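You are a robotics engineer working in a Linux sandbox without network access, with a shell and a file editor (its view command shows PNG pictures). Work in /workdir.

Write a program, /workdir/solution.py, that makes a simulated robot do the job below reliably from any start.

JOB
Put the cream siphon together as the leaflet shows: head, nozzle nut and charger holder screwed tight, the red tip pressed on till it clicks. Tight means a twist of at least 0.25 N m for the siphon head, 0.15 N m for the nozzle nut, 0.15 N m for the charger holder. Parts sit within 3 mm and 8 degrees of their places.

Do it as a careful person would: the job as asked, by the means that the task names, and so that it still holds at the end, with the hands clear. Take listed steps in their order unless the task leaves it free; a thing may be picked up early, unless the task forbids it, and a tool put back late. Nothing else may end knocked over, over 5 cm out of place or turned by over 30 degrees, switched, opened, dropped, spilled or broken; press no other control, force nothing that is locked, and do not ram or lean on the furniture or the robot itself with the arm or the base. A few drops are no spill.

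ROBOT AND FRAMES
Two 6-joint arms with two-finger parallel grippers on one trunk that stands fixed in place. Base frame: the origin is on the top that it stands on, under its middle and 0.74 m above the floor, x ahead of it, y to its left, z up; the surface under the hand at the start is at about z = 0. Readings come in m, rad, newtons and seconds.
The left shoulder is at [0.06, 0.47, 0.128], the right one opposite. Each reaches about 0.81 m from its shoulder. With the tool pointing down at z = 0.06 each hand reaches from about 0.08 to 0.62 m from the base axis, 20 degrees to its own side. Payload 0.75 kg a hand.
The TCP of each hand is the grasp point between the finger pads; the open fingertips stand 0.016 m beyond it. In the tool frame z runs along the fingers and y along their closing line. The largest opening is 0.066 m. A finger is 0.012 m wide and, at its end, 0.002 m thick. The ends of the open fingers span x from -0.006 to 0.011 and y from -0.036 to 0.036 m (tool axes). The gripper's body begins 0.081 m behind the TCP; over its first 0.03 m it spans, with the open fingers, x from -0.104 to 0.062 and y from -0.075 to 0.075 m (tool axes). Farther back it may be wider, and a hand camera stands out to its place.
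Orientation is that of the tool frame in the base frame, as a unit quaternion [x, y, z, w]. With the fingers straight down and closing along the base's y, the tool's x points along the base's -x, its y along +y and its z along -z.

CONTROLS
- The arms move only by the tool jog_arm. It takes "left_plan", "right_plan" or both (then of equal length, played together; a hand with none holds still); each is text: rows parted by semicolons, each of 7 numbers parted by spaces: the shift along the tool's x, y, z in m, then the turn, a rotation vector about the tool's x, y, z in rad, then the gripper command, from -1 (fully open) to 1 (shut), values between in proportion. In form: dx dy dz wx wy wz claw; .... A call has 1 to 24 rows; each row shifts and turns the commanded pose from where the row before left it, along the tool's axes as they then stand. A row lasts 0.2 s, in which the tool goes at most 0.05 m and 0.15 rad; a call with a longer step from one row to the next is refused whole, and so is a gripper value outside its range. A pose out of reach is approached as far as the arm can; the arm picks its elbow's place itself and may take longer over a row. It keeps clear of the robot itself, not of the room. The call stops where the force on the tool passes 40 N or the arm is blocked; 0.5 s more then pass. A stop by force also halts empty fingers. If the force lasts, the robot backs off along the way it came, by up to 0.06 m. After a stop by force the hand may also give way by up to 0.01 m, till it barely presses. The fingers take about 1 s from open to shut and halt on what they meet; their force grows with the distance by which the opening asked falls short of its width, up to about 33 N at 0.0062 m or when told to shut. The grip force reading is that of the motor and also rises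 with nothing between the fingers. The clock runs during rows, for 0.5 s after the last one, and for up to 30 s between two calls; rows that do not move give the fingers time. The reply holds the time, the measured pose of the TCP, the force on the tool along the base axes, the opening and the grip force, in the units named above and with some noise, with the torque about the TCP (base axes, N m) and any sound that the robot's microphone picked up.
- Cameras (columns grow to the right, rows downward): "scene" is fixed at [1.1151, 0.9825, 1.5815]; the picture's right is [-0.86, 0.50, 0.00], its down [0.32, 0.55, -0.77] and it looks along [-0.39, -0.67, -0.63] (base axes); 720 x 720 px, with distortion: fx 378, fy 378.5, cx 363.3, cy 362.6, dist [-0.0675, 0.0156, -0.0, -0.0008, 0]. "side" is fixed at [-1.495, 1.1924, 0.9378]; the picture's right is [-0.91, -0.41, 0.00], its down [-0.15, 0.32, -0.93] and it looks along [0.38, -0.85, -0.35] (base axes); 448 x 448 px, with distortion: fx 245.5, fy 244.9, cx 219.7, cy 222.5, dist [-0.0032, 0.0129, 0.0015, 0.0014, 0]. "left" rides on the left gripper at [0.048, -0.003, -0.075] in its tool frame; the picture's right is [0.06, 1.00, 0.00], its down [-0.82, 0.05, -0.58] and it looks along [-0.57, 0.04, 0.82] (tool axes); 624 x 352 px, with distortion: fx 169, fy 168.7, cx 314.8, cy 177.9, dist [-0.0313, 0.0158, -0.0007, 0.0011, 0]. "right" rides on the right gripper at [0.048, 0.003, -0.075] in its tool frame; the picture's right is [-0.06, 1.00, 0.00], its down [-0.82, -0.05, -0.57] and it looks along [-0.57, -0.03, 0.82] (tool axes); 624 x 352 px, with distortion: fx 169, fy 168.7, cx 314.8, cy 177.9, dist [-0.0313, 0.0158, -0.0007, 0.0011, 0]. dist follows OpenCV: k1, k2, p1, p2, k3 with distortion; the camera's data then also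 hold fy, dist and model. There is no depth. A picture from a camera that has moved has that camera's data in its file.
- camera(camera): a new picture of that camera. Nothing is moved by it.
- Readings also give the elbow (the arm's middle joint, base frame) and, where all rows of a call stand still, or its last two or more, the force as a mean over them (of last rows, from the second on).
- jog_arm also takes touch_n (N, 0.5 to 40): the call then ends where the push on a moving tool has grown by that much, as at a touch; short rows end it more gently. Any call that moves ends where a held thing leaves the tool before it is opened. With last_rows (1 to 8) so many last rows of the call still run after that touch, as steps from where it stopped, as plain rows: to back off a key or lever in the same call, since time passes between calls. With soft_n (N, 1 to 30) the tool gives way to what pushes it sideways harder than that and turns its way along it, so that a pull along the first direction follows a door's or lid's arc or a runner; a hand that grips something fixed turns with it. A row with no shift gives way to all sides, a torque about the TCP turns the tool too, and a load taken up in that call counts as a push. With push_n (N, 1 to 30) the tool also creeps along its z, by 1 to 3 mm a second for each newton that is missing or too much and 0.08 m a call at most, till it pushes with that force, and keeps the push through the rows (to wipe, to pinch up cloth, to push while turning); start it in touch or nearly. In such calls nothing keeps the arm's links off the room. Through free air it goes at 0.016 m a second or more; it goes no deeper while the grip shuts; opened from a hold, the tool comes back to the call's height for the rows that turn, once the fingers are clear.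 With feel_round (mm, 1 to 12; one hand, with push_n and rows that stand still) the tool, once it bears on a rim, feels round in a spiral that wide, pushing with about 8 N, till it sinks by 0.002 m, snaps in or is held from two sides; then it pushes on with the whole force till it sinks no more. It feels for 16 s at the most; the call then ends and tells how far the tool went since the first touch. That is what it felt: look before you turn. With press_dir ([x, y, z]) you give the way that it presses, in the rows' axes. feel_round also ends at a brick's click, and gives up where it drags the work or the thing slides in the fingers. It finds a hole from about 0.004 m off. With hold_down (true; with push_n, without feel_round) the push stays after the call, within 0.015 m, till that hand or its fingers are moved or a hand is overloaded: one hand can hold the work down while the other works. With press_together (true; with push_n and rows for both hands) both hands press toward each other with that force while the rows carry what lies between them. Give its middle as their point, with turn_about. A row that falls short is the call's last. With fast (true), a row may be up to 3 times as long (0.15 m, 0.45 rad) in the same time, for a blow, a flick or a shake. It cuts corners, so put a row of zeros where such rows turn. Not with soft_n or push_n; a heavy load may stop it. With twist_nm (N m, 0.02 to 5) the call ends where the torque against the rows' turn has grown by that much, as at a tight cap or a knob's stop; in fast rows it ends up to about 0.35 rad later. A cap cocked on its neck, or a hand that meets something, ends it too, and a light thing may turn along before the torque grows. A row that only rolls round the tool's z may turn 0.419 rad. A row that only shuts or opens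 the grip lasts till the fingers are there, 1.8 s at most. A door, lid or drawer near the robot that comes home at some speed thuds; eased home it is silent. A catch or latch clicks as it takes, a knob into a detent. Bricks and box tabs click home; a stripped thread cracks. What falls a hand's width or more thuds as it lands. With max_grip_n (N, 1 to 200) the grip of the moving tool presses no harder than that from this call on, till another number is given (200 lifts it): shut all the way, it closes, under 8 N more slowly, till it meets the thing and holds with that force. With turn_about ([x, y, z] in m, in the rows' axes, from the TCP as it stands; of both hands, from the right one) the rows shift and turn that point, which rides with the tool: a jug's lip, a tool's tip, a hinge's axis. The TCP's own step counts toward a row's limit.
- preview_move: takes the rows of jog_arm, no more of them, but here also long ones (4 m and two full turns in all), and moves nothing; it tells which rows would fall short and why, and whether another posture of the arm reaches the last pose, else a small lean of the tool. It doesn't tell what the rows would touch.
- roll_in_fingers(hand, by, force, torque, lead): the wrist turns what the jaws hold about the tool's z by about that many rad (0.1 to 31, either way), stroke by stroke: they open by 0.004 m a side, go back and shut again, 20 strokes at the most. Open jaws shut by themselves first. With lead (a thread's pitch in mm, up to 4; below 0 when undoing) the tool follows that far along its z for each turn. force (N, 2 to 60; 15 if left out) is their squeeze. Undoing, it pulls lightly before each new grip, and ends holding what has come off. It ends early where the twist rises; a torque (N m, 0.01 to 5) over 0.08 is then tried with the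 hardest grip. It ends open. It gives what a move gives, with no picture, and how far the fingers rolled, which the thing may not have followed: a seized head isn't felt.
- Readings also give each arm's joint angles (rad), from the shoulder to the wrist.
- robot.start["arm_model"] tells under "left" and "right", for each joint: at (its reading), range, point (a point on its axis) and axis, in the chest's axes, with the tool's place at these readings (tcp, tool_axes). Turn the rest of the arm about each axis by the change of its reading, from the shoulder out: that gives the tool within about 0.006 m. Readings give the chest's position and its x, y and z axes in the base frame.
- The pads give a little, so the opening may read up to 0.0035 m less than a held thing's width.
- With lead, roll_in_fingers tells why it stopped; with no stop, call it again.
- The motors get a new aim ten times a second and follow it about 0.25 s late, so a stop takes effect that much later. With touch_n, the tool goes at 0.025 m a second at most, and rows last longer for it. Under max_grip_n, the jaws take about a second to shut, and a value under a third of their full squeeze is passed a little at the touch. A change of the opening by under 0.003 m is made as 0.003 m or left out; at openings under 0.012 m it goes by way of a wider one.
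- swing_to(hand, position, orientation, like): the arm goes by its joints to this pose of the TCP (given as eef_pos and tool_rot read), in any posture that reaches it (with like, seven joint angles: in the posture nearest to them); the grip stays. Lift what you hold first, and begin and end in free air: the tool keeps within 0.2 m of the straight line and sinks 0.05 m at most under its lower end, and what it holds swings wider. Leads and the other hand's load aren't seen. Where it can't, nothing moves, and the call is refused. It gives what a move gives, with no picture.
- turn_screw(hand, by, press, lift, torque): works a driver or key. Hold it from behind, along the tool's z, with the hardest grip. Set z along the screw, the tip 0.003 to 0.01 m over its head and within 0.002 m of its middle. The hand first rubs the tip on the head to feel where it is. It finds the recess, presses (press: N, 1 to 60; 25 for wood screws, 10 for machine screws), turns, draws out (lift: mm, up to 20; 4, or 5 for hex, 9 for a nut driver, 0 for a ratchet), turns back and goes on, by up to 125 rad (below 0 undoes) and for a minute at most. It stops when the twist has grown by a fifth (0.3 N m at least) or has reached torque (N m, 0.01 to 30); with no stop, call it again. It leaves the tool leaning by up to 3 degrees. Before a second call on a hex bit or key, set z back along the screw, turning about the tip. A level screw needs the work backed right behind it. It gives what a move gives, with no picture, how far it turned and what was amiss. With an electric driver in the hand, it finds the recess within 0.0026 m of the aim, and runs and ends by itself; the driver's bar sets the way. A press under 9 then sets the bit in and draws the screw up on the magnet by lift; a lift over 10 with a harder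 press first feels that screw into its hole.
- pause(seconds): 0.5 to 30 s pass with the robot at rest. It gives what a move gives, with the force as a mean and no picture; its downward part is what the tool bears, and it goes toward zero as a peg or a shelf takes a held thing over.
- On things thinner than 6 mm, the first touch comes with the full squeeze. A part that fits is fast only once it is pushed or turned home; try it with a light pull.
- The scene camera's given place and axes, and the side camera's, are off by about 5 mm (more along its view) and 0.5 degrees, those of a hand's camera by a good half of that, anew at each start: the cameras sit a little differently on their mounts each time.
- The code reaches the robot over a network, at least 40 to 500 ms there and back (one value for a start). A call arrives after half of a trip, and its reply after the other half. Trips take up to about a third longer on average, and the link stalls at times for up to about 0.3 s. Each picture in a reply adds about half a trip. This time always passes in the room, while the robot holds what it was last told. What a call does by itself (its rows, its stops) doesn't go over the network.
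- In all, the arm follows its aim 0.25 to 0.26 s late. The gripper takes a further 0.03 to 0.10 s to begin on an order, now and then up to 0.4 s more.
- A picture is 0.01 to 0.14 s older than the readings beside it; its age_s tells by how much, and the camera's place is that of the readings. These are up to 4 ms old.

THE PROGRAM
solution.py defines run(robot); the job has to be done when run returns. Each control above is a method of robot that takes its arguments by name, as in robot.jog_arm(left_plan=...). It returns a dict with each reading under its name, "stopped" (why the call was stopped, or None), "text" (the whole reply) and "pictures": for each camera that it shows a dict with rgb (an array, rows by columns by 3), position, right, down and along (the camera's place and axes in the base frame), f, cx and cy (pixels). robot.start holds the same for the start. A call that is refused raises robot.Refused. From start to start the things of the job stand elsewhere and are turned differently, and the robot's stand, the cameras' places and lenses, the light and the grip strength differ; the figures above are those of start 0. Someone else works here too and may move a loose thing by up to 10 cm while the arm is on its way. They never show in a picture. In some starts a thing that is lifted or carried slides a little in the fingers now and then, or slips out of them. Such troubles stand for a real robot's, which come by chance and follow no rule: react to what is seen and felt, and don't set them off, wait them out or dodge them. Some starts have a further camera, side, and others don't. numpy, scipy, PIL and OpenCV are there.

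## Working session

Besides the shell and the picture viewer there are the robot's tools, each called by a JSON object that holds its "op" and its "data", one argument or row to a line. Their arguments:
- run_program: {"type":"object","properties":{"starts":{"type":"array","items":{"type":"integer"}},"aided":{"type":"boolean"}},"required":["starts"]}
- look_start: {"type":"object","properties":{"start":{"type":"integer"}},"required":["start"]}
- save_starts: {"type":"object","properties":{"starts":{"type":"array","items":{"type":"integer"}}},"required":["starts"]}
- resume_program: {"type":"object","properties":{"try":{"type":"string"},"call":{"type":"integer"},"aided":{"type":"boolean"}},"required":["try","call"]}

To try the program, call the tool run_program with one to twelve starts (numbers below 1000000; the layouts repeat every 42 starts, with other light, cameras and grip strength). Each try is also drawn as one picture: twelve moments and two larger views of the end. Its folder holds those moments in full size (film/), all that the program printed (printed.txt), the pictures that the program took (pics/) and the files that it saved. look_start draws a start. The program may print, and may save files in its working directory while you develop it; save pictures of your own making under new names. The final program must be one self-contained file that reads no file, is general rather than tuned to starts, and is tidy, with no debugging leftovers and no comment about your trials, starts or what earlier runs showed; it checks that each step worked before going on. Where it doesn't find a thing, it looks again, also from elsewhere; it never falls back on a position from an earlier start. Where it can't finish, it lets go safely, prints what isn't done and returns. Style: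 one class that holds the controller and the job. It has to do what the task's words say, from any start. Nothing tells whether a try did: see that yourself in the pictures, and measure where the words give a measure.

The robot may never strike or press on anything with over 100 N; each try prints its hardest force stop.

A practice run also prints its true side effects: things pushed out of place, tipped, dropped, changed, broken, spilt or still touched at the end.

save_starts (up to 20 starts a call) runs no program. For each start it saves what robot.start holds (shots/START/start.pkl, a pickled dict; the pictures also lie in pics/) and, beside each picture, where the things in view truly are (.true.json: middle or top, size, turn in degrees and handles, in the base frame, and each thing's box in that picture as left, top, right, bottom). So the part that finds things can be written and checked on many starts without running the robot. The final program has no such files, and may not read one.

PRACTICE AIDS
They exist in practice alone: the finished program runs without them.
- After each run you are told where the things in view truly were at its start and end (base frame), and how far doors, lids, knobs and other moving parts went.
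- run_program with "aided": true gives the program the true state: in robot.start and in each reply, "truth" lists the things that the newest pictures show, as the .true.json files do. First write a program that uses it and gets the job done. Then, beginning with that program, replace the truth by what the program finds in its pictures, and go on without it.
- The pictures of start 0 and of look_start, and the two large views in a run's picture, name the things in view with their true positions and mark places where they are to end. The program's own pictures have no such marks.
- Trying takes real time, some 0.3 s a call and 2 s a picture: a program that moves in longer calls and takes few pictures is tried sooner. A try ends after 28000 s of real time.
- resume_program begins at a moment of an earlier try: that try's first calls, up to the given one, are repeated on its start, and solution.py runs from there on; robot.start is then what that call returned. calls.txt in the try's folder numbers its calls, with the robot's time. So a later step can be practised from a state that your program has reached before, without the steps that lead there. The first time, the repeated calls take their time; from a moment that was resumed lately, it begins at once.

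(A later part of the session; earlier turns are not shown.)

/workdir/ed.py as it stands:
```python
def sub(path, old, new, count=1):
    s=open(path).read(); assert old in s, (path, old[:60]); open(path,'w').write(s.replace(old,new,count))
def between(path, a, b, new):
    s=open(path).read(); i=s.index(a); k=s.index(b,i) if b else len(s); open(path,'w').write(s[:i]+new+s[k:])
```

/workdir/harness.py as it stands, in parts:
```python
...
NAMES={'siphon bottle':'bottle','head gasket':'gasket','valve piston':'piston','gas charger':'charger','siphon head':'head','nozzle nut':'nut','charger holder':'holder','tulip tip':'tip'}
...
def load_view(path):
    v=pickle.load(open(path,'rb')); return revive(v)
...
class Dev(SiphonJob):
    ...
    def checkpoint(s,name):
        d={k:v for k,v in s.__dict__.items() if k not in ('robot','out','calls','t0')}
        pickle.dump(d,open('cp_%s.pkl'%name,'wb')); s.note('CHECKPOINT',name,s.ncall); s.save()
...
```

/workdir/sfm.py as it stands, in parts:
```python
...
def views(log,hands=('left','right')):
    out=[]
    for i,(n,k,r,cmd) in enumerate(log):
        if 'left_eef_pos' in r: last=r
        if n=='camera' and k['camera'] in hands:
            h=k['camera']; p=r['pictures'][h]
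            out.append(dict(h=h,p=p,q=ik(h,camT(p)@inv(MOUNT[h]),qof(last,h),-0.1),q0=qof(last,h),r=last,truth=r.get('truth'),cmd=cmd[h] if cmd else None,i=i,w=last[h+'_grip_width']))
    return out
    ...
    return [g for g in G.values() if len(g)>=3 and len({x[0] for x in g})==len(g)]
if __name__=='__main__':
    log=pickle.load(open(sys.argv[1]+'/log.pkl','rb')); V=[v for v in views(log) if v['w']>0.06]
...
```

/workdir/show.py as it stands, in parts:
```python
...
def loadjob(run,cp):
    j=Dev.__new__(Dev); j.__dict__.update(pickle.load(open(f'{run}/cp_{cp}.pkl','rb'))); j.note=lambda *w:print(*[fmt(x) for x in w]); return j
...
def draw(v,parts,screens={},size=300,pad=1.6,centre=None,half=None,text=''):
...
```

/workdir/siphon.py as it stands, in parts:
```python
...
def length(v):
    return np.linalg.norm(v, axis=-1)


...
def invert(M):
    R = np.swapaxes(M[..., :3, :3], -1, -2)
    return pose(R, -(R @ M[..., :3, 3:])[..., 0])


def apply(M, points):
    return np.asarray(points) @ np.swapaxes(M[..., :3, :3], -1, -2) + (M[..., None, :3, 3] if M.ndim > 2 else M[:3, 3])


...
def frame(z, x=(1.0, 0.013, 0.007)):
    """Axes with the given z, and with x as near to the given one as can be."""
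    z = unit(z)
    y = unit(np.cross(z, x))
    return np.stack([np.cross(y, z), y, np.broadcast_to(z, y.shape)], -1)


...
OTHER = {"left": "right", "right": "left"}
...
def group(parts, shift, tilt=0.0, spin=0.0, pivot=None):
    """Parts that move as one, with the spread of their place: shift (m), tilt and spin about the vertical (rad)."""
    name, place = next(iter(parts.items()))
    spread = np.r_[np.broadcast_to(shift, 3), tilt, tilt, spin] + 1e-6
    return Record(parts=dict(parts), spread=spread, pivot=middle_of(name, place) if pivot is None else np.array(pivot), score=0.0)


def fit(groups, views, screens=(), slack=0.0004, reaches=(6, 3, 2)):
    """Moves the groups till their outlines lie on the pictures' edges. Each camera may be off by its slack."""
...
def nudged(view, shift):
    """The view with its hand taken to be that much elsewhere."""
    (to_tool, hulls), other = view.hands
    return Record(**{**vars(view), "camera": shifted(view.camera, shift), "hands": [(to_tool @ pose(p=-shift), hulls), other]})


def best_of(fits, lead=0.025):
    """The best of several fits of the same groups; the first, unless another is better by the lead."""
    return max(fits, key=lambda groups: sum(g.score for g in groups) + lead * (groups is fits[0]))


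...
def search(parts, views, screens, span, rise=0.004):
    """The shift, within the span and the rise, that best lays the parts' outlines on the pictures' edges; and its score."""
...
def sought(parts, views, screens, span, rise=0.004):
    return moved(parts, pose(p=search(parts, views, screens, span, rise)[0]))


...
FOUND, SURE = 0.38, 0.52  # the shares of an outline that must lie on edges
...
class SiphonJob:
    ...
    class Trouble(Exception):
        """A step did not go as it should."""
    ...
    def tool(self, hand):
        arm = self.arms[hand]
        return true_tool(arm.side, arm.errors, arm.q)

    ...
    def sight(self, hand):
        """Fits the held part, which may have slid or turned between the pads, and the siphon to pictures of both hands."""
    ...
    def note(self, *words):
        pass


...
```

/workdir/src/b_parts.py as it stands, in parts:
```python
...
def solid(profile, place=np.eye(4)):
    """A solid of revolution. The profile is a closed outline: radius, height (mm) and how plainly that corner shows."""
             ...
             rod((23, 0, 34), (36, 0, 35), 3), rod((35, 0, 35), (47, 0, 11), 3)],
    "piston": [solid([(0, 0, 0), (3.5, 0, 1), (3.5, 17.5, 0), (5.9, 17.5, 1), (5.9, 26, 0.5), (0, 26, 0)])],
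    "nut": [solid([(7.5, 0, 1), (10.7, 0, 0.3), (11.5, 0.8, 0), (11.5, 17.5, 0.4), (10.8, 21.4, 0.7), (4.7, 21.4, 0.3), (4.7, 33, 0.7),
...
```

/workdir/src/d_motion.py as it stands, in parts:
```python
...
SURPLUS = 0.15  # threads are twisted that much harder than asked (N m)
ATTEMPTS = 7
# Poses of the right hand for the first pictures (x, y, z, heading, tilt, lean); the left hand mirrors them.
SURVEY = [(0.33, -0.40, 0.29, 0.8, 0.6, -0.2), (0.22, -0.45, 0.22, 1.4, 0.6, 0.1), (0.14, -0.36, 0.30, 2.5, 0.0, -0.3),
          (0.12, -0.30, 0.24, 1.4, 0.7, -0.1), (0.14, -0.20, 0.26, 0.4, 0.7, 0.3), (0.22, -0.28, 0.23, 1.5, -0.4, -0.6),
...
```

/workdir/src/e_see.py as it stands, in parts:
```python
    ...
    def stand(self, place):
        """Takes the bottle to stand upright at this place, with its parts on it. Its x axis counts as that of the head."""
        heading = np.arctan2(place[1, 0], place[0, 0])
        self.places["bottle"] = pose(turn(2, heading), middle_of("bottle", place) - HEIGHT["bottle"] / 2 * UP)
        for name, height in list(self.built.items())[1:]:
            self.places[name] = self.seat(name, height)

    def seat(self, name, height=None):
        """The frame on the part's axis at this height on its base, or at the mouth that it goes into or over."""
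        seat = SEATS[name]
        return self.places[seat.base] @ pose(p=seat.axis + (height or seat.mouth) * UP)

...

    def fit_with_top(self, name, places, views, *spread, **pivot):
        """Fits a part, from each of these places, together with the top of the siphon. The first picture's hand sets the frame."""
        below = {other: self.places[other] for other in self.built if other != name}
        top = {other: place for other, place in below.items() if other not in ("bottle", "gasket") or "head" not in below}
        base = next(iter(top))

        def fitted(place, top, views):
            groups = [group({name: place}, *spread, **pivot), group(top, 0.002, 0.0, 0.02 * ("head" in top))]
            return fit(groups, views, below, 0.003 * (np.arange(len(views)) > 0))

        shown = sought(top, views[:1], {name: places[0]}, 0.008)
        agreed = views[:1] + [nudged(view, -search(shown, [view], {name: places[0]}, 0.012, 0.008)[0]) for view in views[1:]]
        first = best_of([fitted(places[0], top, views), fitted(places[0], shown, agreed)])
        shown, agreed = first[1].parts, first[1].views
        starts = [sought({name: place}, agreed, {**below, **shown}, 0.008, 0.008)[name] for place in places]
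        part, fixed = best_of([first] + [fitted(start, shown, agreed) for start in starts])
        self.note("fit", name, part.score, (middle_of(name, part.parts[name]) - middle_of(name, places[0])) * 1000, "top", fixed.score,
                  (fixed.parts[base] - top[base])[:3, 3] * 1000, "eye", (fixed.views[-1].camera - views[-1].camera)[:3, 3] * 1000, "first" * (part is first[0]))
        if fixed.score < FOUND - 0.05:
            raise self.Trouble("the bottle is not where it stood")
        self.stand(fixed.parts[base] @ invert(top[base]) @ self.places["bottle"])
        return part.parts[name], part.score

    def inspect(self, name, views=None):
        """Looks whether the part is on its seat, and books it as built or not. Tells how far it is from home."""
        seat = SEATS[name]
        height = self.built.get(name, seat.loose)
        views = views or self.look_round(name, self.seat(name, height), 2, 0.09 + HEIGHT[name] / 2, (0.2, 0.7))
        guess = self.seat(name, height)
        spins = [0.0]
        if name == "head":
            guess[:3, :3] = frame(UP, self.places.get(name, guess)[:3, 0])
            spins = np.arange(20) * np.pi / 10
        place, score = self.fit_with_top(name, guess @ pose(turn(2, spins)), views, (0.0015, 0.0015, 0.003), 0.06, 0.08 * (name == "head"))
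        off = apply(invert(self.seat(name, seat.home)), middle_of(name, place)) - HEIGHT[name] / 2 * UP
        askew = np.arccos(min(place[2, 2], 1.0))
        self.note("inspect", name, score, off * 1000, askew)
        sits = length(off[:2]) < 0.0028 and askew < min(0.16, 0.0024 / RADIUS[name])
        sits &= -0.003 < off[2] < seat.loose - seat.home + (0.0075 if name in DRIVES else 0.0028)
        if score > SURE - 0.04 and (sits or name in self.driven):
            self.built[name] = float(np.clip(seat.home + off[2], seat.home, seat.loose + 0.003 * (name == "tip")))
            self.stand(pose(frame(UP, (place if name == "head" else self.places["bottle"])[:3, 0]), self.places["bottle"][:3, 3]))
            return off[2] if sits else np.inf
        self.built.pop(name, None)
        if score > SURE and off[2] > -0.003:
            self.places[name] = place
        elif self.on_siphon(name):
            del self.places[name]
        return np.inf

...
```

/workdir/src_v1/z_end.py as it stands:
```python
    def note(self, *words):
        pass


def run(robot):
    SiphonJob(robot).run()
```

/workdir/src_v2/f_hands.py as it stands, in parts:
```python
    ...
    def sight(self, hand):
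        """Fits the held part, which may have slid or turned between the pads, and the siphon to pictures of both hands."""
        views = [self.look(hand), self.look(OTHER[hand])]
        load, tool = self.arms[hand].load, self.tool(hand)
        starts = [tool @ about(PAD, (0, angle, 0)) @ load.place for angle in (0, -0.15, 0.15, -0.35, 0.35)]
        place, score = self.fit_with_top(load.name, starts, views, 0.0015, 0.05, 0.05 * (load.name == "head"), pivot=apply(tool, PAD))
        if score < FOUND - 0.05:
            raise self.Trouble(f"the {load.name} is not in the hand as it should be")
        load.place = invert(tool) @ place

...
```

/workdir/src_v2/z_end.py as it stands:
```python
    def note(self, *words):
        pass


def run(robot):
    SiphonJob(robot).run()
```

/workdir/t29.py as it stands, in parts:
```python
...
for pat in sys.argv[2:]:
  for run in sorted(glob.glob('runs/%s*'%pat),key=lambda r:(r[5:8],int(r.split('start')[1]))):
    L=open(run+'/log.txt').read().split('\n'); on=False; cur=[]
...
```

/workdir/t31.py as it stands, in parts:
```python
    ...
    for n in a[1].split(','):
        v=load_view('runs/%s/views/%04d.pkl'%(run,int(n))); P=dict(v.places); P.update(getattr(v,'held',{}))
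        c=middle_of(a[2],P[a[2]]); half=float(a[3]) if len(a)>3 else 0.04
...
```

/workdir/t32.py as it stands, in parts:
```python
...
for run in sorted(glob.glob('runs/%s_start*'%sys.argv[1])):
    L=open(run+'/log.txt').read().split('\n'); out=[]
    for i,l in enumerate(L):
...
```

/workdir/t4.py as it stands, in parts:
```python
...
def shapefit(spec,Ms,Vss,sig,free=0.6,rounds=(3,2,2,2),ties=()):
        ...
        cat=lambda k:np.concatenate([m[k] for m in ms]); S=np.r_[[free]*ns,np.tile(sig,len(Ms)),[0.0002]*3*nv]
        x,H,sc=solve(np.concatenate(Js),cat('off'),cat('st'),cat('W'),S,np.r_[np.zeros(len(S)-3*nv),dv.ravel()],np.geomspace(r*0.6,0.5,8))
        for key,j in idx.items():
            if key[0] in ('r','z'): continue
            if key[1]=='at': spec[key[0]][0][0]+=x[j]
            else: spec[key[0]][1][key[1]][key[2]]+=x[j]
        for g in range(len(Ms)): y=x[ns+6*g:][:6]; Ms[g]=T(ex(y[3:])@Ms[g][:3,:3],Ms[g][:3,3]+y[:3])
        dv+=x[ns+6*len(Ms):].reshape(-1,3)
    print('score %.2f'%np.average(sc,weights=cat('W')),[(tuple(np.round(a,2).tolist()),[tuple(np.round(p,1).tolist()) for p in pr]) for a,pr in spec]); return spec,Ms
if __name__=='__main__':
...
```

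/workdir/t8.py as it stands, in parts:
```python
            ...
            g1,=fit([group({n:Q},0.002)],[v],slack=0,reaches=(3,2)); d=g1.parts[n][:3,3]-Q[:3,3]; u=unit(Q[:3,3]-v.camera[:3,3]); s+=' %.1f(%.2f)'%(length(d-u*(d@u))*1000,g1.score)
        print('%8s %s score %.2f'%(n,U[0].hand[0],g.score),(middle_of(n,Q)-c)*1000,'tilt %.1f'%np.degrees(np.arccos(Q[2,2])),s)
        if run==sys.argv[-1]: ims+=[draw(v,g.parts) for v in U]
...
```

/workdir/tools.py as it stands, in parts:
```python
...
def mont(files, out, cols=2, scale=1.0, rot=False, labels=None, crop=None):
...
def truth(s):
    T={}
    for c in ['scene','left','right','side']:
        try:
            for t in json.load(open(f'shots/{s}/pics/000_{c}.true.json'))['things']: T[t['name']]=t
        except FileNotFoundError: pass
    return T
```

View /workdir/v/a.png

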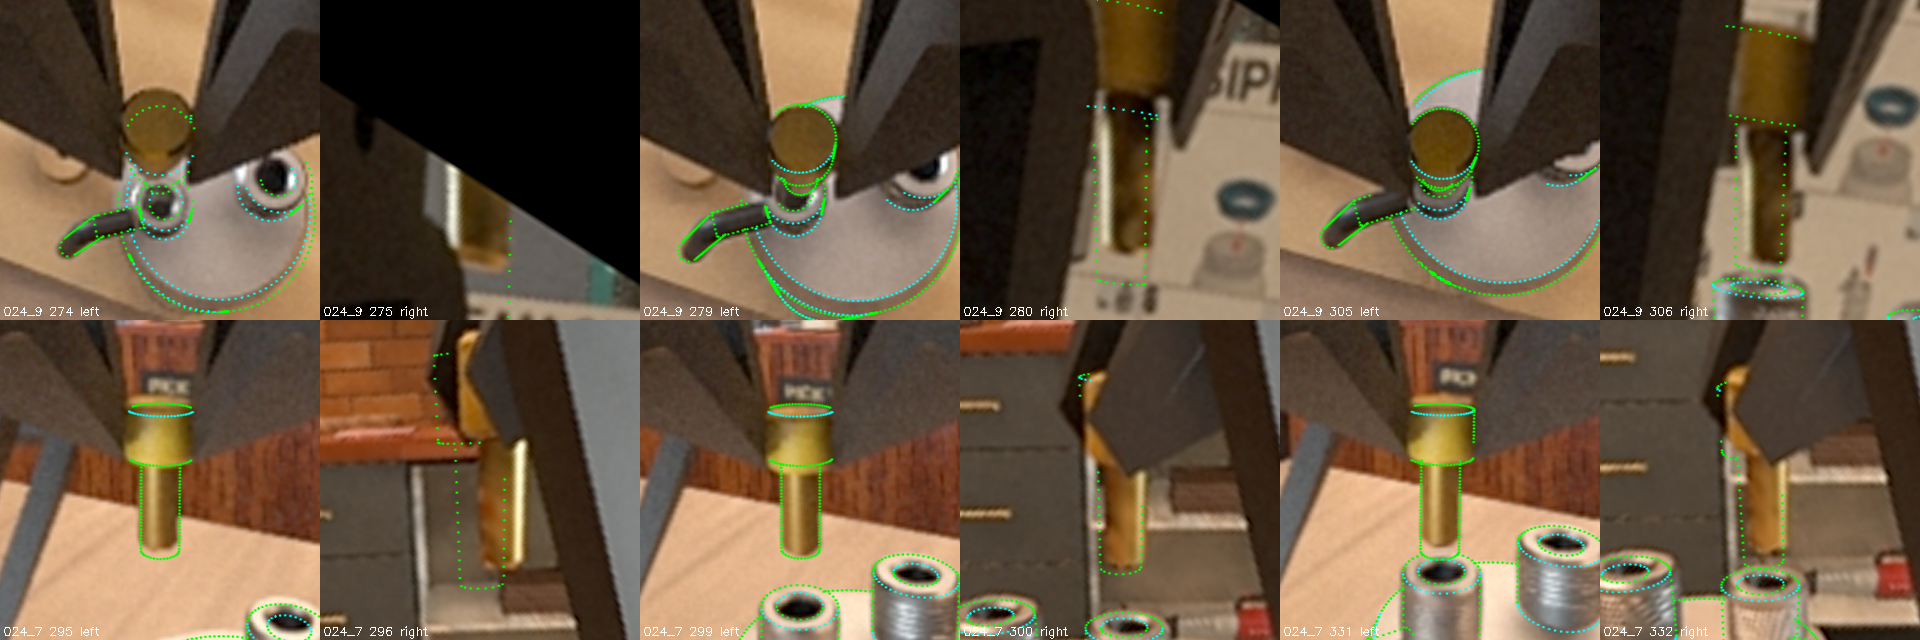

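```bash
cd /workdir; cp -r src src_v3; cat > sights.py <<'EOF'
"""replay of the sightings of held parts"""
from show import *
import re,sys
def sequences(pats,parts):
    out=[]
    for pat in pats:
        for run in sorted(glob.glob('runs/%s*'%pat),key=lambda r:(r[5:8],int(r.split('start')[1]))):
            cur=None; part=None
            for l in open(run+'/log.txt'):
                w=l.split()
                if len(w)<4: continue
                if w[3]=='grasp': part=w[4]; cur=Record(run=run,part=part,hand=w[5],tilt=float(w[9]),ns=[]); out.append(cur)
                if w[3]=='offset' and cur: cur.ns.append(int(w[0][1:]))
    return [s for s in out if s.part in parts and s.ns]
def prepare(s):
    j=loadjob(s.run,'before_'+s.part); j.note=lambda *w:None
    v=load_view('%s/views/%04d.pkl'%(s.run,s.ns[0]-1)); j.places=dict(v.places)
    for h,a in j.arms.items(): a.q=v.readings[h]
    j.arms[s.hand].load=Record(name=s.part,place=invert(j.tool(s.hand))@v.held[s.part],sightings=[])
    return j
def replay(s):
    j=prepare(s); res=[]
    for n in s.ns:
        V={v.hand:v for v in (load_view('%s/views/%04d.pkl'%(s.run,k)) for k in (n-1,n))}
        for h,a in j.arms.items(): a.q=V[h].readings[h]
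        j.look=lambda h:V[h]
        try: j.sight(s.hand)
        except j.Trouble as t: print('   trouble',s.run,n,t); continue
        L=j.arms[s.hand].load; tn=[a for a,b in NAMES.items() if b==s.part][0]
        res.append(Record(n=n,tool=j.tool(s.hand),place=L.place.copy(),mouth=j.seat(s.part),views=getattr(j,'last_views',None),score=getattr(j,'last_score',0),places=dict(j.places),truth=V[OTHER[s.hand]].truth.get(tn)))
    return res
def measure(res):
    """offset that each sighting would give at the last pose"""
    T=res[-1].tool
    offs=np.array([(T@r.place)[:3,3]-r.mouth[:3,3] for r in res])*1000
    tilts=np.array([np.degrees(np.arccos(min(1,(r.tool@r.place)[2,2])))-r.truth['tilt'] for r in res])
    return offs-np.median(offs[1:] if len(offs)>2 else offs,0),tilts
def one(s):
    res=replay(s)
    if not res: return None
    d,t=measure(res); return s,d,t,[r.score for r in res]
if __name__=='__main__':
    from multiprocessing import Pool
    for part in sys.argv[1].split(','):
        D=[];T=[]
        for r in Pool(2).map(one,sequences(sys.argv[2:],[part])):
            if not r: continue
            s,d,t,sc=r
            if os.environ.get('V'): print(s.run[5:],'tilt %.1f'%s.tilt,'miss',length(d[:,:2]).round(1),'z',d[:,2].round(1),'dtilt',t.round().astype(int),'score %.2f'%np.min(sc))
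            if len(d)>2: D+=list(d[1:]); 
            T+=list(t)
        D=np.array(D); m=length(D[:,:2]); print(part,'n',len(D),'lateral rms %.2f med %.2f >0.7: %d  z rms %.2f tilt rms %.1f'%(np.sqrt((m**2).mean()),np.median(m),(m>0.7).sum(),D[:,2].std(),np.sqrt(np.mean(np.square(T)))))
EOF
python - <<'EOF'
from ed import *
sub('src/e_see.py','''        if fixed.score < FOUND - 0.05:
            raise self.Trouble("the bottle is not where it stood")
        self.stand(fixed''','''        self.note_fit(part.score, fixed.views)
        if fixed.score < FOUND - 0.05:
            raise self.Trouble("the bottle is not where it stood")
        self.stand(fixed''')
sub('src/z_end.py','''        pass
''','''        pass

    def note_fit(self, score, views):
        self.last_score, self.last_views = score, views
''')
sub('harness.py',"('robot','out','calls','t0')","('robot','out','calls','t0','last_views')")
EOF
./build.sh; time V=1 python sights.py piston 022 024; time python sights.py gasket,head,nut,charger,holder,tip 022 024
```

```text
022_start1 tilt 0.7 miss [0.4 0.2 0.6 0.4 0.7 0.3 0.  0.5 0.2 0.2] z [-0.2  0.5  0.1 -0.2  0.4  0.1  0.  -0.3 -0.1 -0. ] dtilt [ 5 -7 -4 -5 -5  0 -4 -5 -5 -5] score 0.65
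022_start2 tilt -0.2 miss [0.6 0.1 0.  0.1] z [ 1.5 -0.6  0.4  0. ] dtilt [ 0  1 -4 -3] score 0.63
022_start3 tilt 0.2 miss [0.7 0.1 0.1 0. ] z [-0.3  0.  -0.9  0.1] dtilt [-2  1 -2 -3] score 0.72
022_start4 tilt 0.5 miss [0.9 0.6 0.2 0.1] z [ 0.9  0.7  0.  -0.5] dtilt [ 2 -3 -5 -5] score 0.52
024_start1 tilt 0.7 miss [0.4 2.5 1.2 0.6 0.6 6.3 0.5 0.6 5.3 0.1 0.  1.1] z [ 0.1  2.  -0.6 -0.2  0.2  0.9 -0.1 -0.3  0.4 -0.2  0.   0. ] dtilt [ 4  7 10  1 -4  5  9  3  4  2 -2 -4] score 0.67
024_start5 tilt 0.0 miss [2.2 1.3 0.2 0.1 0.3 0.1 0.8] z [-2.1  0.3 -0.   0.  -0.4  0.7 -1.3] dtilt [ 1 -1  2 -2 -2 -2 -2] score 0.61
024_start6 tilt 0.7 miss [2.1 2.6 1.3 0.  1.4 2.  1.3 1.  0.2 0.9] z [ 1.3  1.   0.   0.2 -1.1 -1.6 -1.1 -0.2  0.5  0.1] dtilt [ 18 -19  -1   5   3   2  -4  -1  -4  -1] score 0.62
024_start7 tilt 0.9 miss [0.8 0.7 0.  0.9 1.2 1.7] z [ 0.5  0.9  1.1 -0.7 -1.   0. ] dtilt [ 0  8 -9  1  2  4] score 0.59
024_start7 tilt 0.9 miss [4.4 0.5 0.2 0.3 0.8 1.3] z [-0.6  0.3  1.5  0.  -0.2 -0.1] dtilt [4 3 3 0 2 1] score 0.59
024_start8 tilt 0.7 miss [0.6 0.6] z [-0.  0.] dtilt [-2  5] score 0.62
024_start9 tilt -0.2 miss [5.4 2.5 0.  2.2 4.7 2.6] z [-5.4  0.4  0.7 -0.4 -0.7  0. ] dtilt [ -1  18 -14  -7  -3  12] score 0.57
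024_start10 tilt 0.5 miss [0.5 0.1 2.7 1.6 1.  1. ] z [ 0.   0.7  0.   0.3 -0.7 -0.4] dtilt [ 0 -2  3  0  3 -2] score 0.59
024_start12 tilt 0.5 miss [0.3 0.2 0.2] z [ 0.7  0.3 -0.3] dtilt [-2 -4 -3] score 0.73
024_start13 tilt 0.0 miss [0.6 0.1 0.1] z [-0.2 -0.3  0.3] dtilt [ 5 -2 -2] score 0.60
024_start14 tilt 0.7 miss [0.1 1.5 0.2 0. ] z [ 1.2  0.   0.2 -0. ] dtilt [ 4 -5 -4 -4] score 0.56
024_start15 tilt -0.2 miss [0.3 0.3 0.3 2.3 2.2 2.5 1.7 2.1 4.3 2.8 3.6 3.3 3.5] z [-1.6 -0.6  0.  -0.2 -0.3 -1.   0.8 -1.5  1.3  0.3  0.3  0.8 -0. ] dtilt [  1  -3  -3   3  -5 -10 -16 -14  -1   2  -3  -3  -3] score 0.60
piston n 83 lateral rms 1.73 med 0.61 >0.7: 38  z rms 0.62 tilt rms 5.7
gasket n 72 lateral rms 0.63 med 0.27 >0.7: 16  z rms 0.40 tilt rms 1.3
head n 44 lateral rms 0.40 med 0.17 >0.7: 5  z rms 0.37 tilt rms 1.3
nut n 44 lateral rms 0.69 med 0.36 >0.7: 8  z rms 0.27 tilt rms 1.7
charger n 34 lateral rms 0.51 med 0.12 >0.7: 5  z rms 0.16 tilt rms 0.6
holder n 43 lateral rms 0.89 med 0.17 >0.7: 7  z rms 0.43 tilt rms 89.5
tip n 29 lateral rms 0.45 med 0.23 >0.7: 2  z rms 0.39 tilt rms 1.4
real	0m24.738s
user	0m41.122s
sys	0m0.691s

real	1m33.502s
user	2m50.179s
sys	0m1.910s
```

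```bash
cd /workdir; cat > t40.py <<'EOF'
from sights import *
part=sys.argv[1]; ims=[]
for s in sequences(sys.argv[3:],[part]):
    res=replay(s)
    for k in [int(x) for x in sys.argv[2].split(',')]:
        if k>=len(res): continue
        r=res[k]; P={part:r.tool@r.place}; P.update({a:b for a,b in r.places.items() if a in ('head','nut') and b[2,3]>0.1 or a=='bottle' and part in('gasket','head')})
        for v in r.views[int(os.environ.get('FROM',0)):]:
            ims.append(draw(v,P,centre=apply(P[part],[0,0,float(os.environ.get('AT',0.008))]),half=float(os.environ.get('HALF',0.02)),size=int(os.environ.get('SIZE',300)),text='%s %d %.2f'%(s.run[5:].replace('start',''),r.n,r.score)))
mont(ims,'v/a.png',cols=int(os.environ.get('COLS',6)),labels=['']*99)
EOF
FROM=1 python t40.py piston 2 022 024
```

```text
(no output)
```

View /workdir/v/a.png

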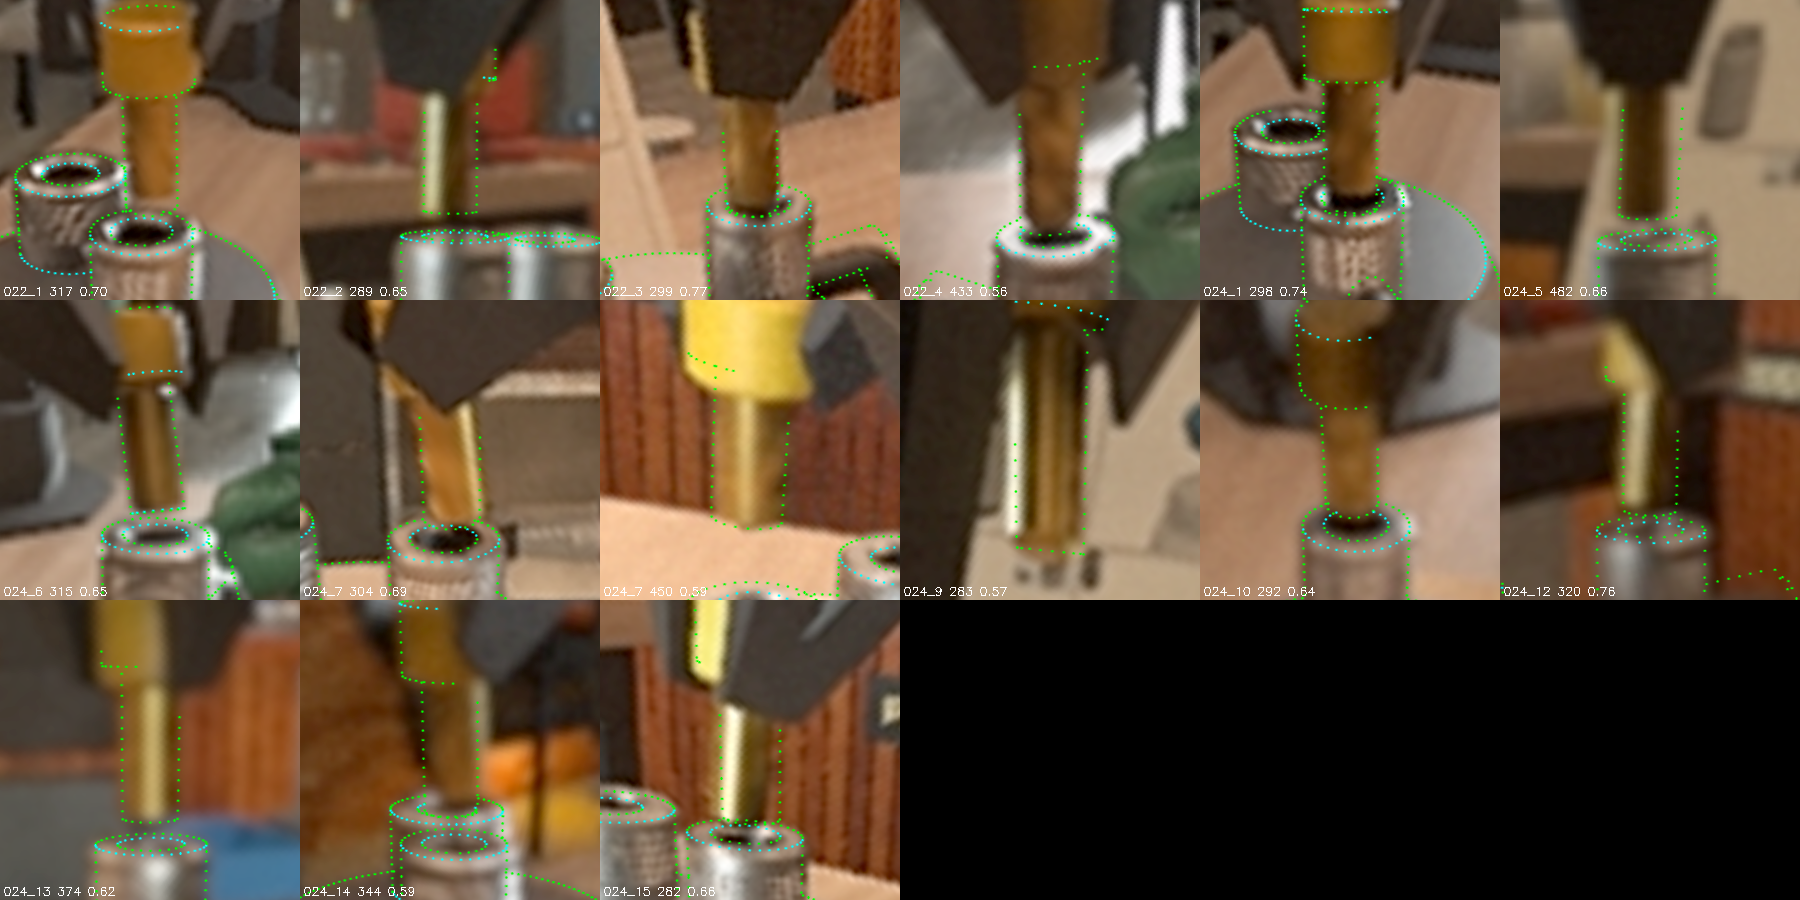

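```bash
cd /workdir; cat > t41.py <<'EOF'
from sights import *
for part in SEATS:
    out=[]
    for s in sequences(['022','024'],[part]):
        v=pickle.load(open('%s/views/%04d.pkl'%(s.run,s.ns[0]),'rb')); tn=[a for a,b in NAMES.items() if b==s.part][0]
        out.append('%.1f/%d'%(np.degrees(np.arccos(min(1,v.held[part][2,2]))),v.truth[tn]['tilt']))
    print(part,' '.join(out))
EOF
python t41.py
```

```text
gasket 0.9/5 0.4/2 1.1/1 0.5/3 0.6/2 1.0/2 0.7/2 0.2/1 0.9/3 0.3/2 1.2/1 0.7/1 1.1/2 1.2/3 0.2/1 1.0/4 0.2/1 0.6/1
head 0.2/7 0.5/0 0.7/1 0.5/1 0.2/1 0.2/1 0.7/2 1.2/2 0.5/0 0.4/0 0.7/1 2.3/3 0.7/4 0.6/1 0.3/0
piston 0.8/3 0.1/2 0.1/2 0.5/2 0.8/1 0.2/2 0.3/2 1.0/1 0.9/1 0.3/3 0.1/2 0.3/2 1.4/3 0.6/0 0.5/1 0.2/2
nut 0.7/4 1.0/1 0.4/1 0.4/3 0.6/1 0.3/3 0.6/2 0.4/2 0.7/1 0.6/3 2.0/1 0.5/1 0.5/2
charger 1.0/1 0.1/2 0.6/1 0.5/1 0.9/1 0.3/1 0.5/0 0.5/1 1.1/1 1.2/1 0.4/0 0.9/1
holder 0.4/0 0.1/0 0.4/1 1.0/2 0.2/1 0.8/1 0.4/3 0.5/176 0.5/1 1.1/1 1.1/6 1.0/12
tip 1.0/4 0.7/2 0.6/1 0.6/1 0.6/1 0.1/1 0.6/2 1.6/2 1.9/1 0.3/1 0.1/2
```

```bash
cd /workdir; python - <<'EOF'
from ed import *
sub('src/b_parts.py','solid([(0, 0, 0), (3.5, 0, 1), (3.5, 17.5, 0)','solid([(0, 0, 0), (2.7, 0, 0.5), (3.5, 0.9, 0), (3.5, 17.5, 0)')
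between('src/e_see.py','    def fit_with_top','        self.note("fit", name','''    def fit_with_top(self, name, places, views, shift, tilts, spin, **pivot):
        """Fits a part together with the top of the siphon; the first picture's hand sets the frame.

        The part is expected at the first of the places, within the first of the tilts; the others count only where they fit plainly better."""
        below = {other: self.places[other] for other in self.built if other != name}
        top = {other: place for other, place in below.items() if other not in ("bottle", "gasket") or "head" not in below}
        base = next(iter(top))

        def fitted(place, tilt, top, views):
            groups = [group({name: place}, shift, tilt, spin, **pivot), group(top, 0.002, 0.0, 0.02 * ("head" in top))]
            return fit(groups, views, below, 0.003 * (np.arange(len(views)) > 0))

        shown = sought(top, views[:1], {name: places[0]}, 0.008)
        agreed = views[:1] + [nudged(view, -search(shown, [view], {name: places[0]}, 0.012, 0.008)[0]) for view in views[1:]]
        first = best_of([fitted(places[0], tilts[0], top, views), fitted(places[0], tilts[0], shown, agreed)])
        shown, agreed = first[1].parts, first[1].views
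        starts = [sought({name: place}, agreed, {**below, **shown}, 0.008, 0.008)[name] for place in places]
        expected = best_of([first, fitted(starts[0], tilts[0], shown, agreed)])
        part, fixed = best_of([expected] + [fitted(start, tilts[1], shown, agreed) for start in starts], LEAD)
''')
sub('src/e_see.py','(0.0015, 0.0015, 0.003), 0.06, 0.08','(0.0015, 0.0015, 0.003), (0.06, 0.06), 0.08')
sub('src/f_hands.py','0.0015, 0.05, 0.05 *','SHIFT, (TILT, 0.05), 0.05 *')
sub('src/d_motion.py','ATTEMPTS = 7\n','ATTEMPTS = 7\nimport os; LEAD, TILT, SHIFT = [float(x) for x in os.environ.get("P", "0.06 0.01 0.0015").split()]\n')
EOF
./build.sh; for P in "0.025 0.05 0.0015" "0.08 0.05 0.0015" "0.08 0.01 0.0015" "0.08 0.004 0.0015" "0.08 0.001 0.0015" "0.15 0.004 0.0015" "0.08 0.004 0.0005"; do echo $P; P=$P python sights.py piston 022 024; done
```

```text
0.025 0.05 0.0015
piston n 83 lateral rms 1.12 med 0.48 >0.7: 32  z rms 0.70 tilt rms 4.2
0.08 0.05 0.0015
piston n 83 lateral rms 0.96 med 0.38 >0.7: 19  z rms 0.56 tilt rms 3.0
0.08 0.01 0.0015
piston n 83 lateral rms 0.76 med 0.20 >0.7: 11  z rms 0.48 tilt rms 2.3
0.08 0.004 0.0015
piston n 83 lateral rms 0.72 med 0.26 >0.7: 12  z rms 0.49 tilt rms 2.2
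0.08 0.001 0.0015
piston n 83 lateral rms 0.72 med 0.25 >0.7: 11  z rms 0.50 tilt rms 2.4
0.15 0.004 0.0015
piston n 83 lateral rms 0.43 med 0.25 >0.7: 11  z rms 0.51 tilt rms 2.0
0.08 0.004 0.0005
piston n 83 lateral rms 0.77 med 0.20 >0.7: 8  z rms 0.38 tilt rms 1.9
```

```bash
cd /workdir; V=1 P="0.12 0.007 0.0007" python sights.py piston 022 024; for P in "0.12 0.007 0.0007" "0.08 0.015 0.001"; do echo $P; P=$P python sights.py gasket,head,nut,charger,holder,tip 022 024; done
```

```text
022_start1 tilt 0.7 miss [1.2 0.5 0.5 0.2 0.6 0.2 0.5 0.2 0.1 0.5] z [ 0.3  0.1 -0.  -0.2  0.   0.1  0.1  0.2 -0.2 -0.1] dtilt [-3  1  2  1  1  2  2  1  2  1] score 0.65
022_start2 tilt -0.2 miss [0.1 0.2 0.1 0.2] z [ 1.7  0.1 -1.1  0. ] dtilt [-2  1  0  0] score 0.60
022_start3 tilt 0.2 miss [0.4 0.2 0.2 0. ] z [-0.   0.  -0.8  0.1] dtilt [-2 -1 -1 -1] score 0.73
022_start4 tilt 0.5 miss [0.4 0.1 0.3 0. ] z [ 0.8  0.2  0.  -0. ] dtilt [-2 -1 -2 -1] score 0.53
024_start1 tilt 0.7 miss [1.5 0.7 0.2 0.2 0.1 0.3 1.1 0.7 0.1 0.2 0.1 0.4] z [-0.4  0.  -0.2  0.   0.3  0.4 -0.5 -0.1 -0.3  0.   0.2 -0.1] dtilt [0 0 0 0 0 0 0 1 1 0 1 1] score 0.65
024_start5 tilt 0.0 miss [1.4 1.5 0.1 0.1 0.  0.1 0.4] z [-0.5 -1.5 -0.1  0.1 -0.1  0.7  0.2] dtilt [-2 -1  0 -2 -2 -2 -2] score 0.60
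024_start6 tilt 0.7 miss [1.9 0.5 0.4 0.4 0.1 0.1 0.2 0.2 0.1 0.1] z [-0.5 -0.1  0.2 -0.  -0.  -0.3  0.   0.   0.2  0.3] dtilt [-1  0 -1  0  1  1  0  0 -1 -1] score 0.58
024_start7 tilt 0.9 miss [0.1 0.3 0.1 0.2 0.1 0. ] z [-0.4  0.   0.   0.1 -0.1 -0.2] dtilt [0 0 0 0 1 1] score 0.63
024_start7 tilt 0.9 miss [1.2 0.5 0.2 0.5 0.4 0. ] z [-1.3  0.3  0.   0.1 -0.1 -0.1] dtilt [ 0 -1  1  1  1  0] score 0.57
024_start8 tilt 0.7 miss [0.3 0.3] z [ 0.2 -0.2] dtilt [-3 -2] score 0.67
024_start9 tilt -0.2 miss [0.6 0.4 0.  0.1 0.9 0.8] z [ 0.3  0.6 -0.2 -0.2  0.   0.4] dtilt [-2  0  0  0  0  0] score 0.51
024_start10 tilt 0.5 miss [0.2 0.2 0.3 0.1 0.3 0.5] z [-0.2  0.3 -0.1  0.  -0.1  0.3] dtilt [-2 -2 -2 -1  0 -2] score 0.60
024_start12 tilt 0.5 miss [0.2 0.2 0.2] z [ 0.7  0.2 -0.2] dtilt [-2 -2 -1] score 0.77
024_start13 tilt 0.0 miss [0.2 0.3 0.3] z [-0.1 -0.3  0.3] dtilt [0 1 0] score 0.55
024_start14 tilt 0.7 miss [0.2 0.3 0.2 0. ] z [ 1.   0.2  0.  -0.1] dtilt [ 0 -2 -1 -1] score 0.53
024_start15 tilt -0.2 miss [0.5 0.1 0.2 0.3 0.5 0.1 0.2 0.1 0.1 0.2 0.4 0.2 0.1] z [-1.2  0.  -0.  -0.2 -0.3 -0.4 -0.  -0.3  1.1  1.7  1.1  1.2  0.7] dtilt [ -2  -1  -1  -1  -2  -2  -6  -6 -11   8   3   3   3] score 0.56
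piston n 83 lateral rms 0.37 med 0.19 >0.7: 5  z rms 0.42 tilt rms 2.1
0.12 0.007 0.0007
gasket n 72 lateral rms 0.50 med 0.17 >0.7: 9  z rms 0.31 tilt rms 0.7
head n 44 lateral rms 0.48 med 0.18 >0.7: 6  z rms 0.71 tilt rms 0.9
nut n 44 lateral rms 0.43 med 0.19 >0.7: 2  z rms 0.25 tilt rms 1.6
charger n 34 lateral rms 0.21 med 0.14 >0.7: 0  z rms 0.15 tilt rms 0.5
holder n 43 lateral rms 0.88 med 0.16 >0.7: 6  z rms 0.69 tilt rms 89.6
tip n 29 lateral rms 0.38 med 0.23 >0.7: 2  z rms 0.29 tilt rms 1.4
0.08 0.015 0.001
gasket n 72 lateral rms 0.52 med 0.21 >0.7: 11  z rms 0.29 tilt rms 0.8
head n 44 lateral rms 0.48 med 0.19 >0.7: 7  z rms 0.73 tilt rms 1.8
nut n 44 lateral rms 0.46 med 0.20 >0.7: 4  z rms 0.23 tilt rms 1.6
charger n 34 lateral rms 0.29 med 0.13 >0.7: 2  z rms 0.17 tilt rms 0.5
holder n 43 lateral rms 0.71 med 0.16 >0.7: 5  z rms 0.72 tilt rms 89.6
tip n 29 lateral rms 0.41 med 0.24 >0.7: 1  z rms 0.29 tilt rms 1.3
```

```bash
cd /workdir; sed -i "s/j=loadjob(run,'before_'+part); j.note=lambda \*w:None/j=loadjob(run,'before_'+part); j.note=lambda *w:None; j.driven=set()/" t42.py; python t42.py gasket 024 | sed 's/ok //g; s/024_//g'; python t42.py charger,tip,holder 024 | sed -E 's/024_[0-9]+ [0-9]+: ok //g; s/ tilt 0//g; s/tint //g; s/sc //g'
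```

```text
gasket
1 129: -0.9 sc 0.75 tint 0.74 z 143 tilt 0 | 10 123: -0.4 sc 0.66 tint 0.68 z 143 tilt 0 | 11 137: -0.5 sc 0.52 tint 0.60 z 150 tilt 1 | 11 151: inf sc 0.73 tint 0.84 z 150 tilt 1 | 11 235: inf sc 0.41 tint 0.23 z 155 tilt 20 | 11 384: inf sc 0.41 tint 0.33 z 155 tilt 20 | 11 534: inf sc 0.37 tint 0.49 z 155 tilt 20 | 11 729: inf sc 0.47 tint 0.23 z 155 tilt 20 | 11 877: inf sc 0.45 tint 0.23 z 155 tilt 20 | 12 127: -0.1 sc 0.70 tint 0.44 z 143 tilt 0 | 13 197: -0.1 sc 0.67 tint 0.68 z 143 tilt 0 | 14 123: inf sc 0.62 tint 0.86 z 150 tilt 2 | 14 135: inf sc 0.69 tint 0.69 z 150 tilt 2 | 14 180: -0.1 sc 0.70 tint 0.67 z 143 tilt 0 | 15 135: -0.4 sc 0.80 tint 0.56 z 143 tilt 0 | 5 140: 2.0 sc 0.67 tint 0.52 z 151 tilt 5 | 6 145: -0.6 sc 0.73 tint 0.65 z 143 tilt 0 | 7 132: -0.6 sc 0.75 tint 0.45 z 143 tilt 0 | 8 149: -0.2 sc 0.59 tint 0.54 z 148 tilt 1 | 9 119: 0.1 sc 0.78 tint 0.71 z 143 tilt 0 | NEG 1 79: inf sc 0.57 tint 0.01 z 24 tilt 17 | NEG 10 78: inf sc 0.41 tint 0.00 z 11 tilt 0 | NEG 11 79: inf sc 0.35 tint 0.00 z 11 tilt 0 | NEG 12 77: inf sc 0.48 tint 0.00 z 11 tilt 0 | NEG 13 146: inf sc 0.44 tint 0.03 z 11 tilt 0 | NEG 14 79: -2.3 sc 0.52 tint 0.00 z 11 tilt 0 | NEG 15 77: -2.6 sc 0.52 tint 0.00 z 11 tilt 0 | NEG 5 79: -2.7 sc 0.55 tint 0.03 z 11 tilt 0 | NEG 6 80: inf sc 0.47 tint 0.01 z 17 tilt 18 | NEG 7 78: inf sc 0.47 tint 0.00 z 11 tilt 0 | NEG 8 83: inf sc 0.46 tint 0.00 z 11 tilt 0 | NEG 9 79: -1.6 sc 0.54 tint 0.00 z 14 tilt 17
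charger
0.4 0.73 0.86 z 224 | -2.8 0.62 0.73 z 224 | 0.3 0.65 0.82 z 224 | 0.3 0.74 0.72 z 224 | 0.3 0.83 0.64 z 224 | 0.5 0.70 0.77 z 224 | 0.2 0.72 0.63 z 224 | 0.1 0.70 0.74 z 224 | -0.2 0.64 0.90 z 224 | NEG inf 0.43 0.00 z 74 | NEG inf 0.37 0.00 z 64 | NEG inf 0.27 0.01 z 64 | NEG inf 0.33 0.00 z 64 | NEG inf 0.42 0.01 z 64 | NEG inf 0.35 0.01 z 64 | NEG inf 0.46 0.00 z 64 | NEG inf 0.32 0.00 z 64 | NEG inf 0.29 0.01 z 64
tip
6.0 0.65 0.76 z 231 tilt 3 | 0.8 0.76 0.75 z 225 tilt 1 | 7.2 0.70 0.84 z 231 tilt 2 | 1.1 0.77 0.65 z 225 tilt 1 | 6.5 0.64 0.85 z 231 tilt 3 | 1.6 0.76 0.66 z 225 tilt 1 | 5.5 0.53 0.80 z 231 tilt 3 | 5.7 0.68 0.77 z 230 tilt 5 | 4.6 0.66 0.71 z 230 tilt 1 | 4.1 0.61 0.86 z 229 tilt 2 | 3.5 0.69 0.86 z 229 tilt 4 | 1.0 0.66 0.68 z 225 | 6.4 0.75 0.48 z 231 tilt 1 | 1.0 0.75 0.73 z 225 | 6.5 0.71 0.82 z 231 | 1.2 0.74 0.71 z 225 | 6.1 0.68 0.59 z 231 tilt 1 | 0.8 0.76 0.83 z 225 tilt 1 | 6.8 0.77 0.80 z 231 tilt 1 | 0.1 0.72 0.82 z 225 tilt 1 | NEG inf 0.35 0.13 z 31 tilt 87 | NEG inf 0.37 0.00 z 22 tilt 86 | NEG inf 0.50 0.20 z 22 tilt 86 | NEG inf 0.44 0.00 z 21 tilt 110 | NEG inf 0.43 0.00 z 21 tilt 86 | NEG inf 0.40 0.00 z 22 tilt 86 | NEG inf 0.36 0.00 z 22 tilt 86 | NEG inf 0.45 0.02 z 22 tilt 86
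holder
5.3 0.68 0.89 z 240 | 0.1 0.78 0.86 z 234 | inf 0.44 0.23 z 31 tilt 89 | 5.7 0.68 0.84 z 240 | 0.1 0.60 0.82 z 234 | 6.3 0.73 0.80 z 240 | 0.7 0.64 0.87 z 234 | 5.8 0.71 0.91 z 240 | 0.8 0.77 0.81 z 234 | 5.6 0.78 0.85 z 240 | -0.0 0.72 0.86 z 234 | inf 0.45 0.18 z 19 tilt 90 | inf 0.41 0.28 z 19 tilt 90 | inf 0.40 0.21 z 19 tilt 90 | inf 0.50 0.17 z 19 tilt 90 | inf 0.41 0.26 z 19 tilt 90 | inf 0.36 0.29 z 19 tilt 90 | inf 0.41 0.23 z 31 tilt 89 | inf 0.40 0.24 z 31 tilt 89 | 6.1 0.74 0.81 z 240 | 0.3 0.68 0.84 z 234 | 5.9 0.66 0.91 z 240 | 0.6 0.70 0.88 z 234 | 5.5 0.68 0.94 z 240 | 0.2 0.71 0.89 z 234 | NEG inf 0.36 0.38 z 41 tilt 89 | NEG inf 0.34 0.22 z 29 tilt 90 | NEG inf 0.47 0.37 z 29 tilt 90 | NEG inf 0.31 0.16 z 30 tilt 89 | NEG inf 0.38 0.21 z 29 tilt 90 | NEG inf 0.41 0.40 z 19 tilt 90 | NEG inf 0.33 0.28 z 31 tilt 89 | NEG inf 0.57 0.39 z 29 tilt 90 | NEG inf 0.33 0.46 z 19 tilt 90
```

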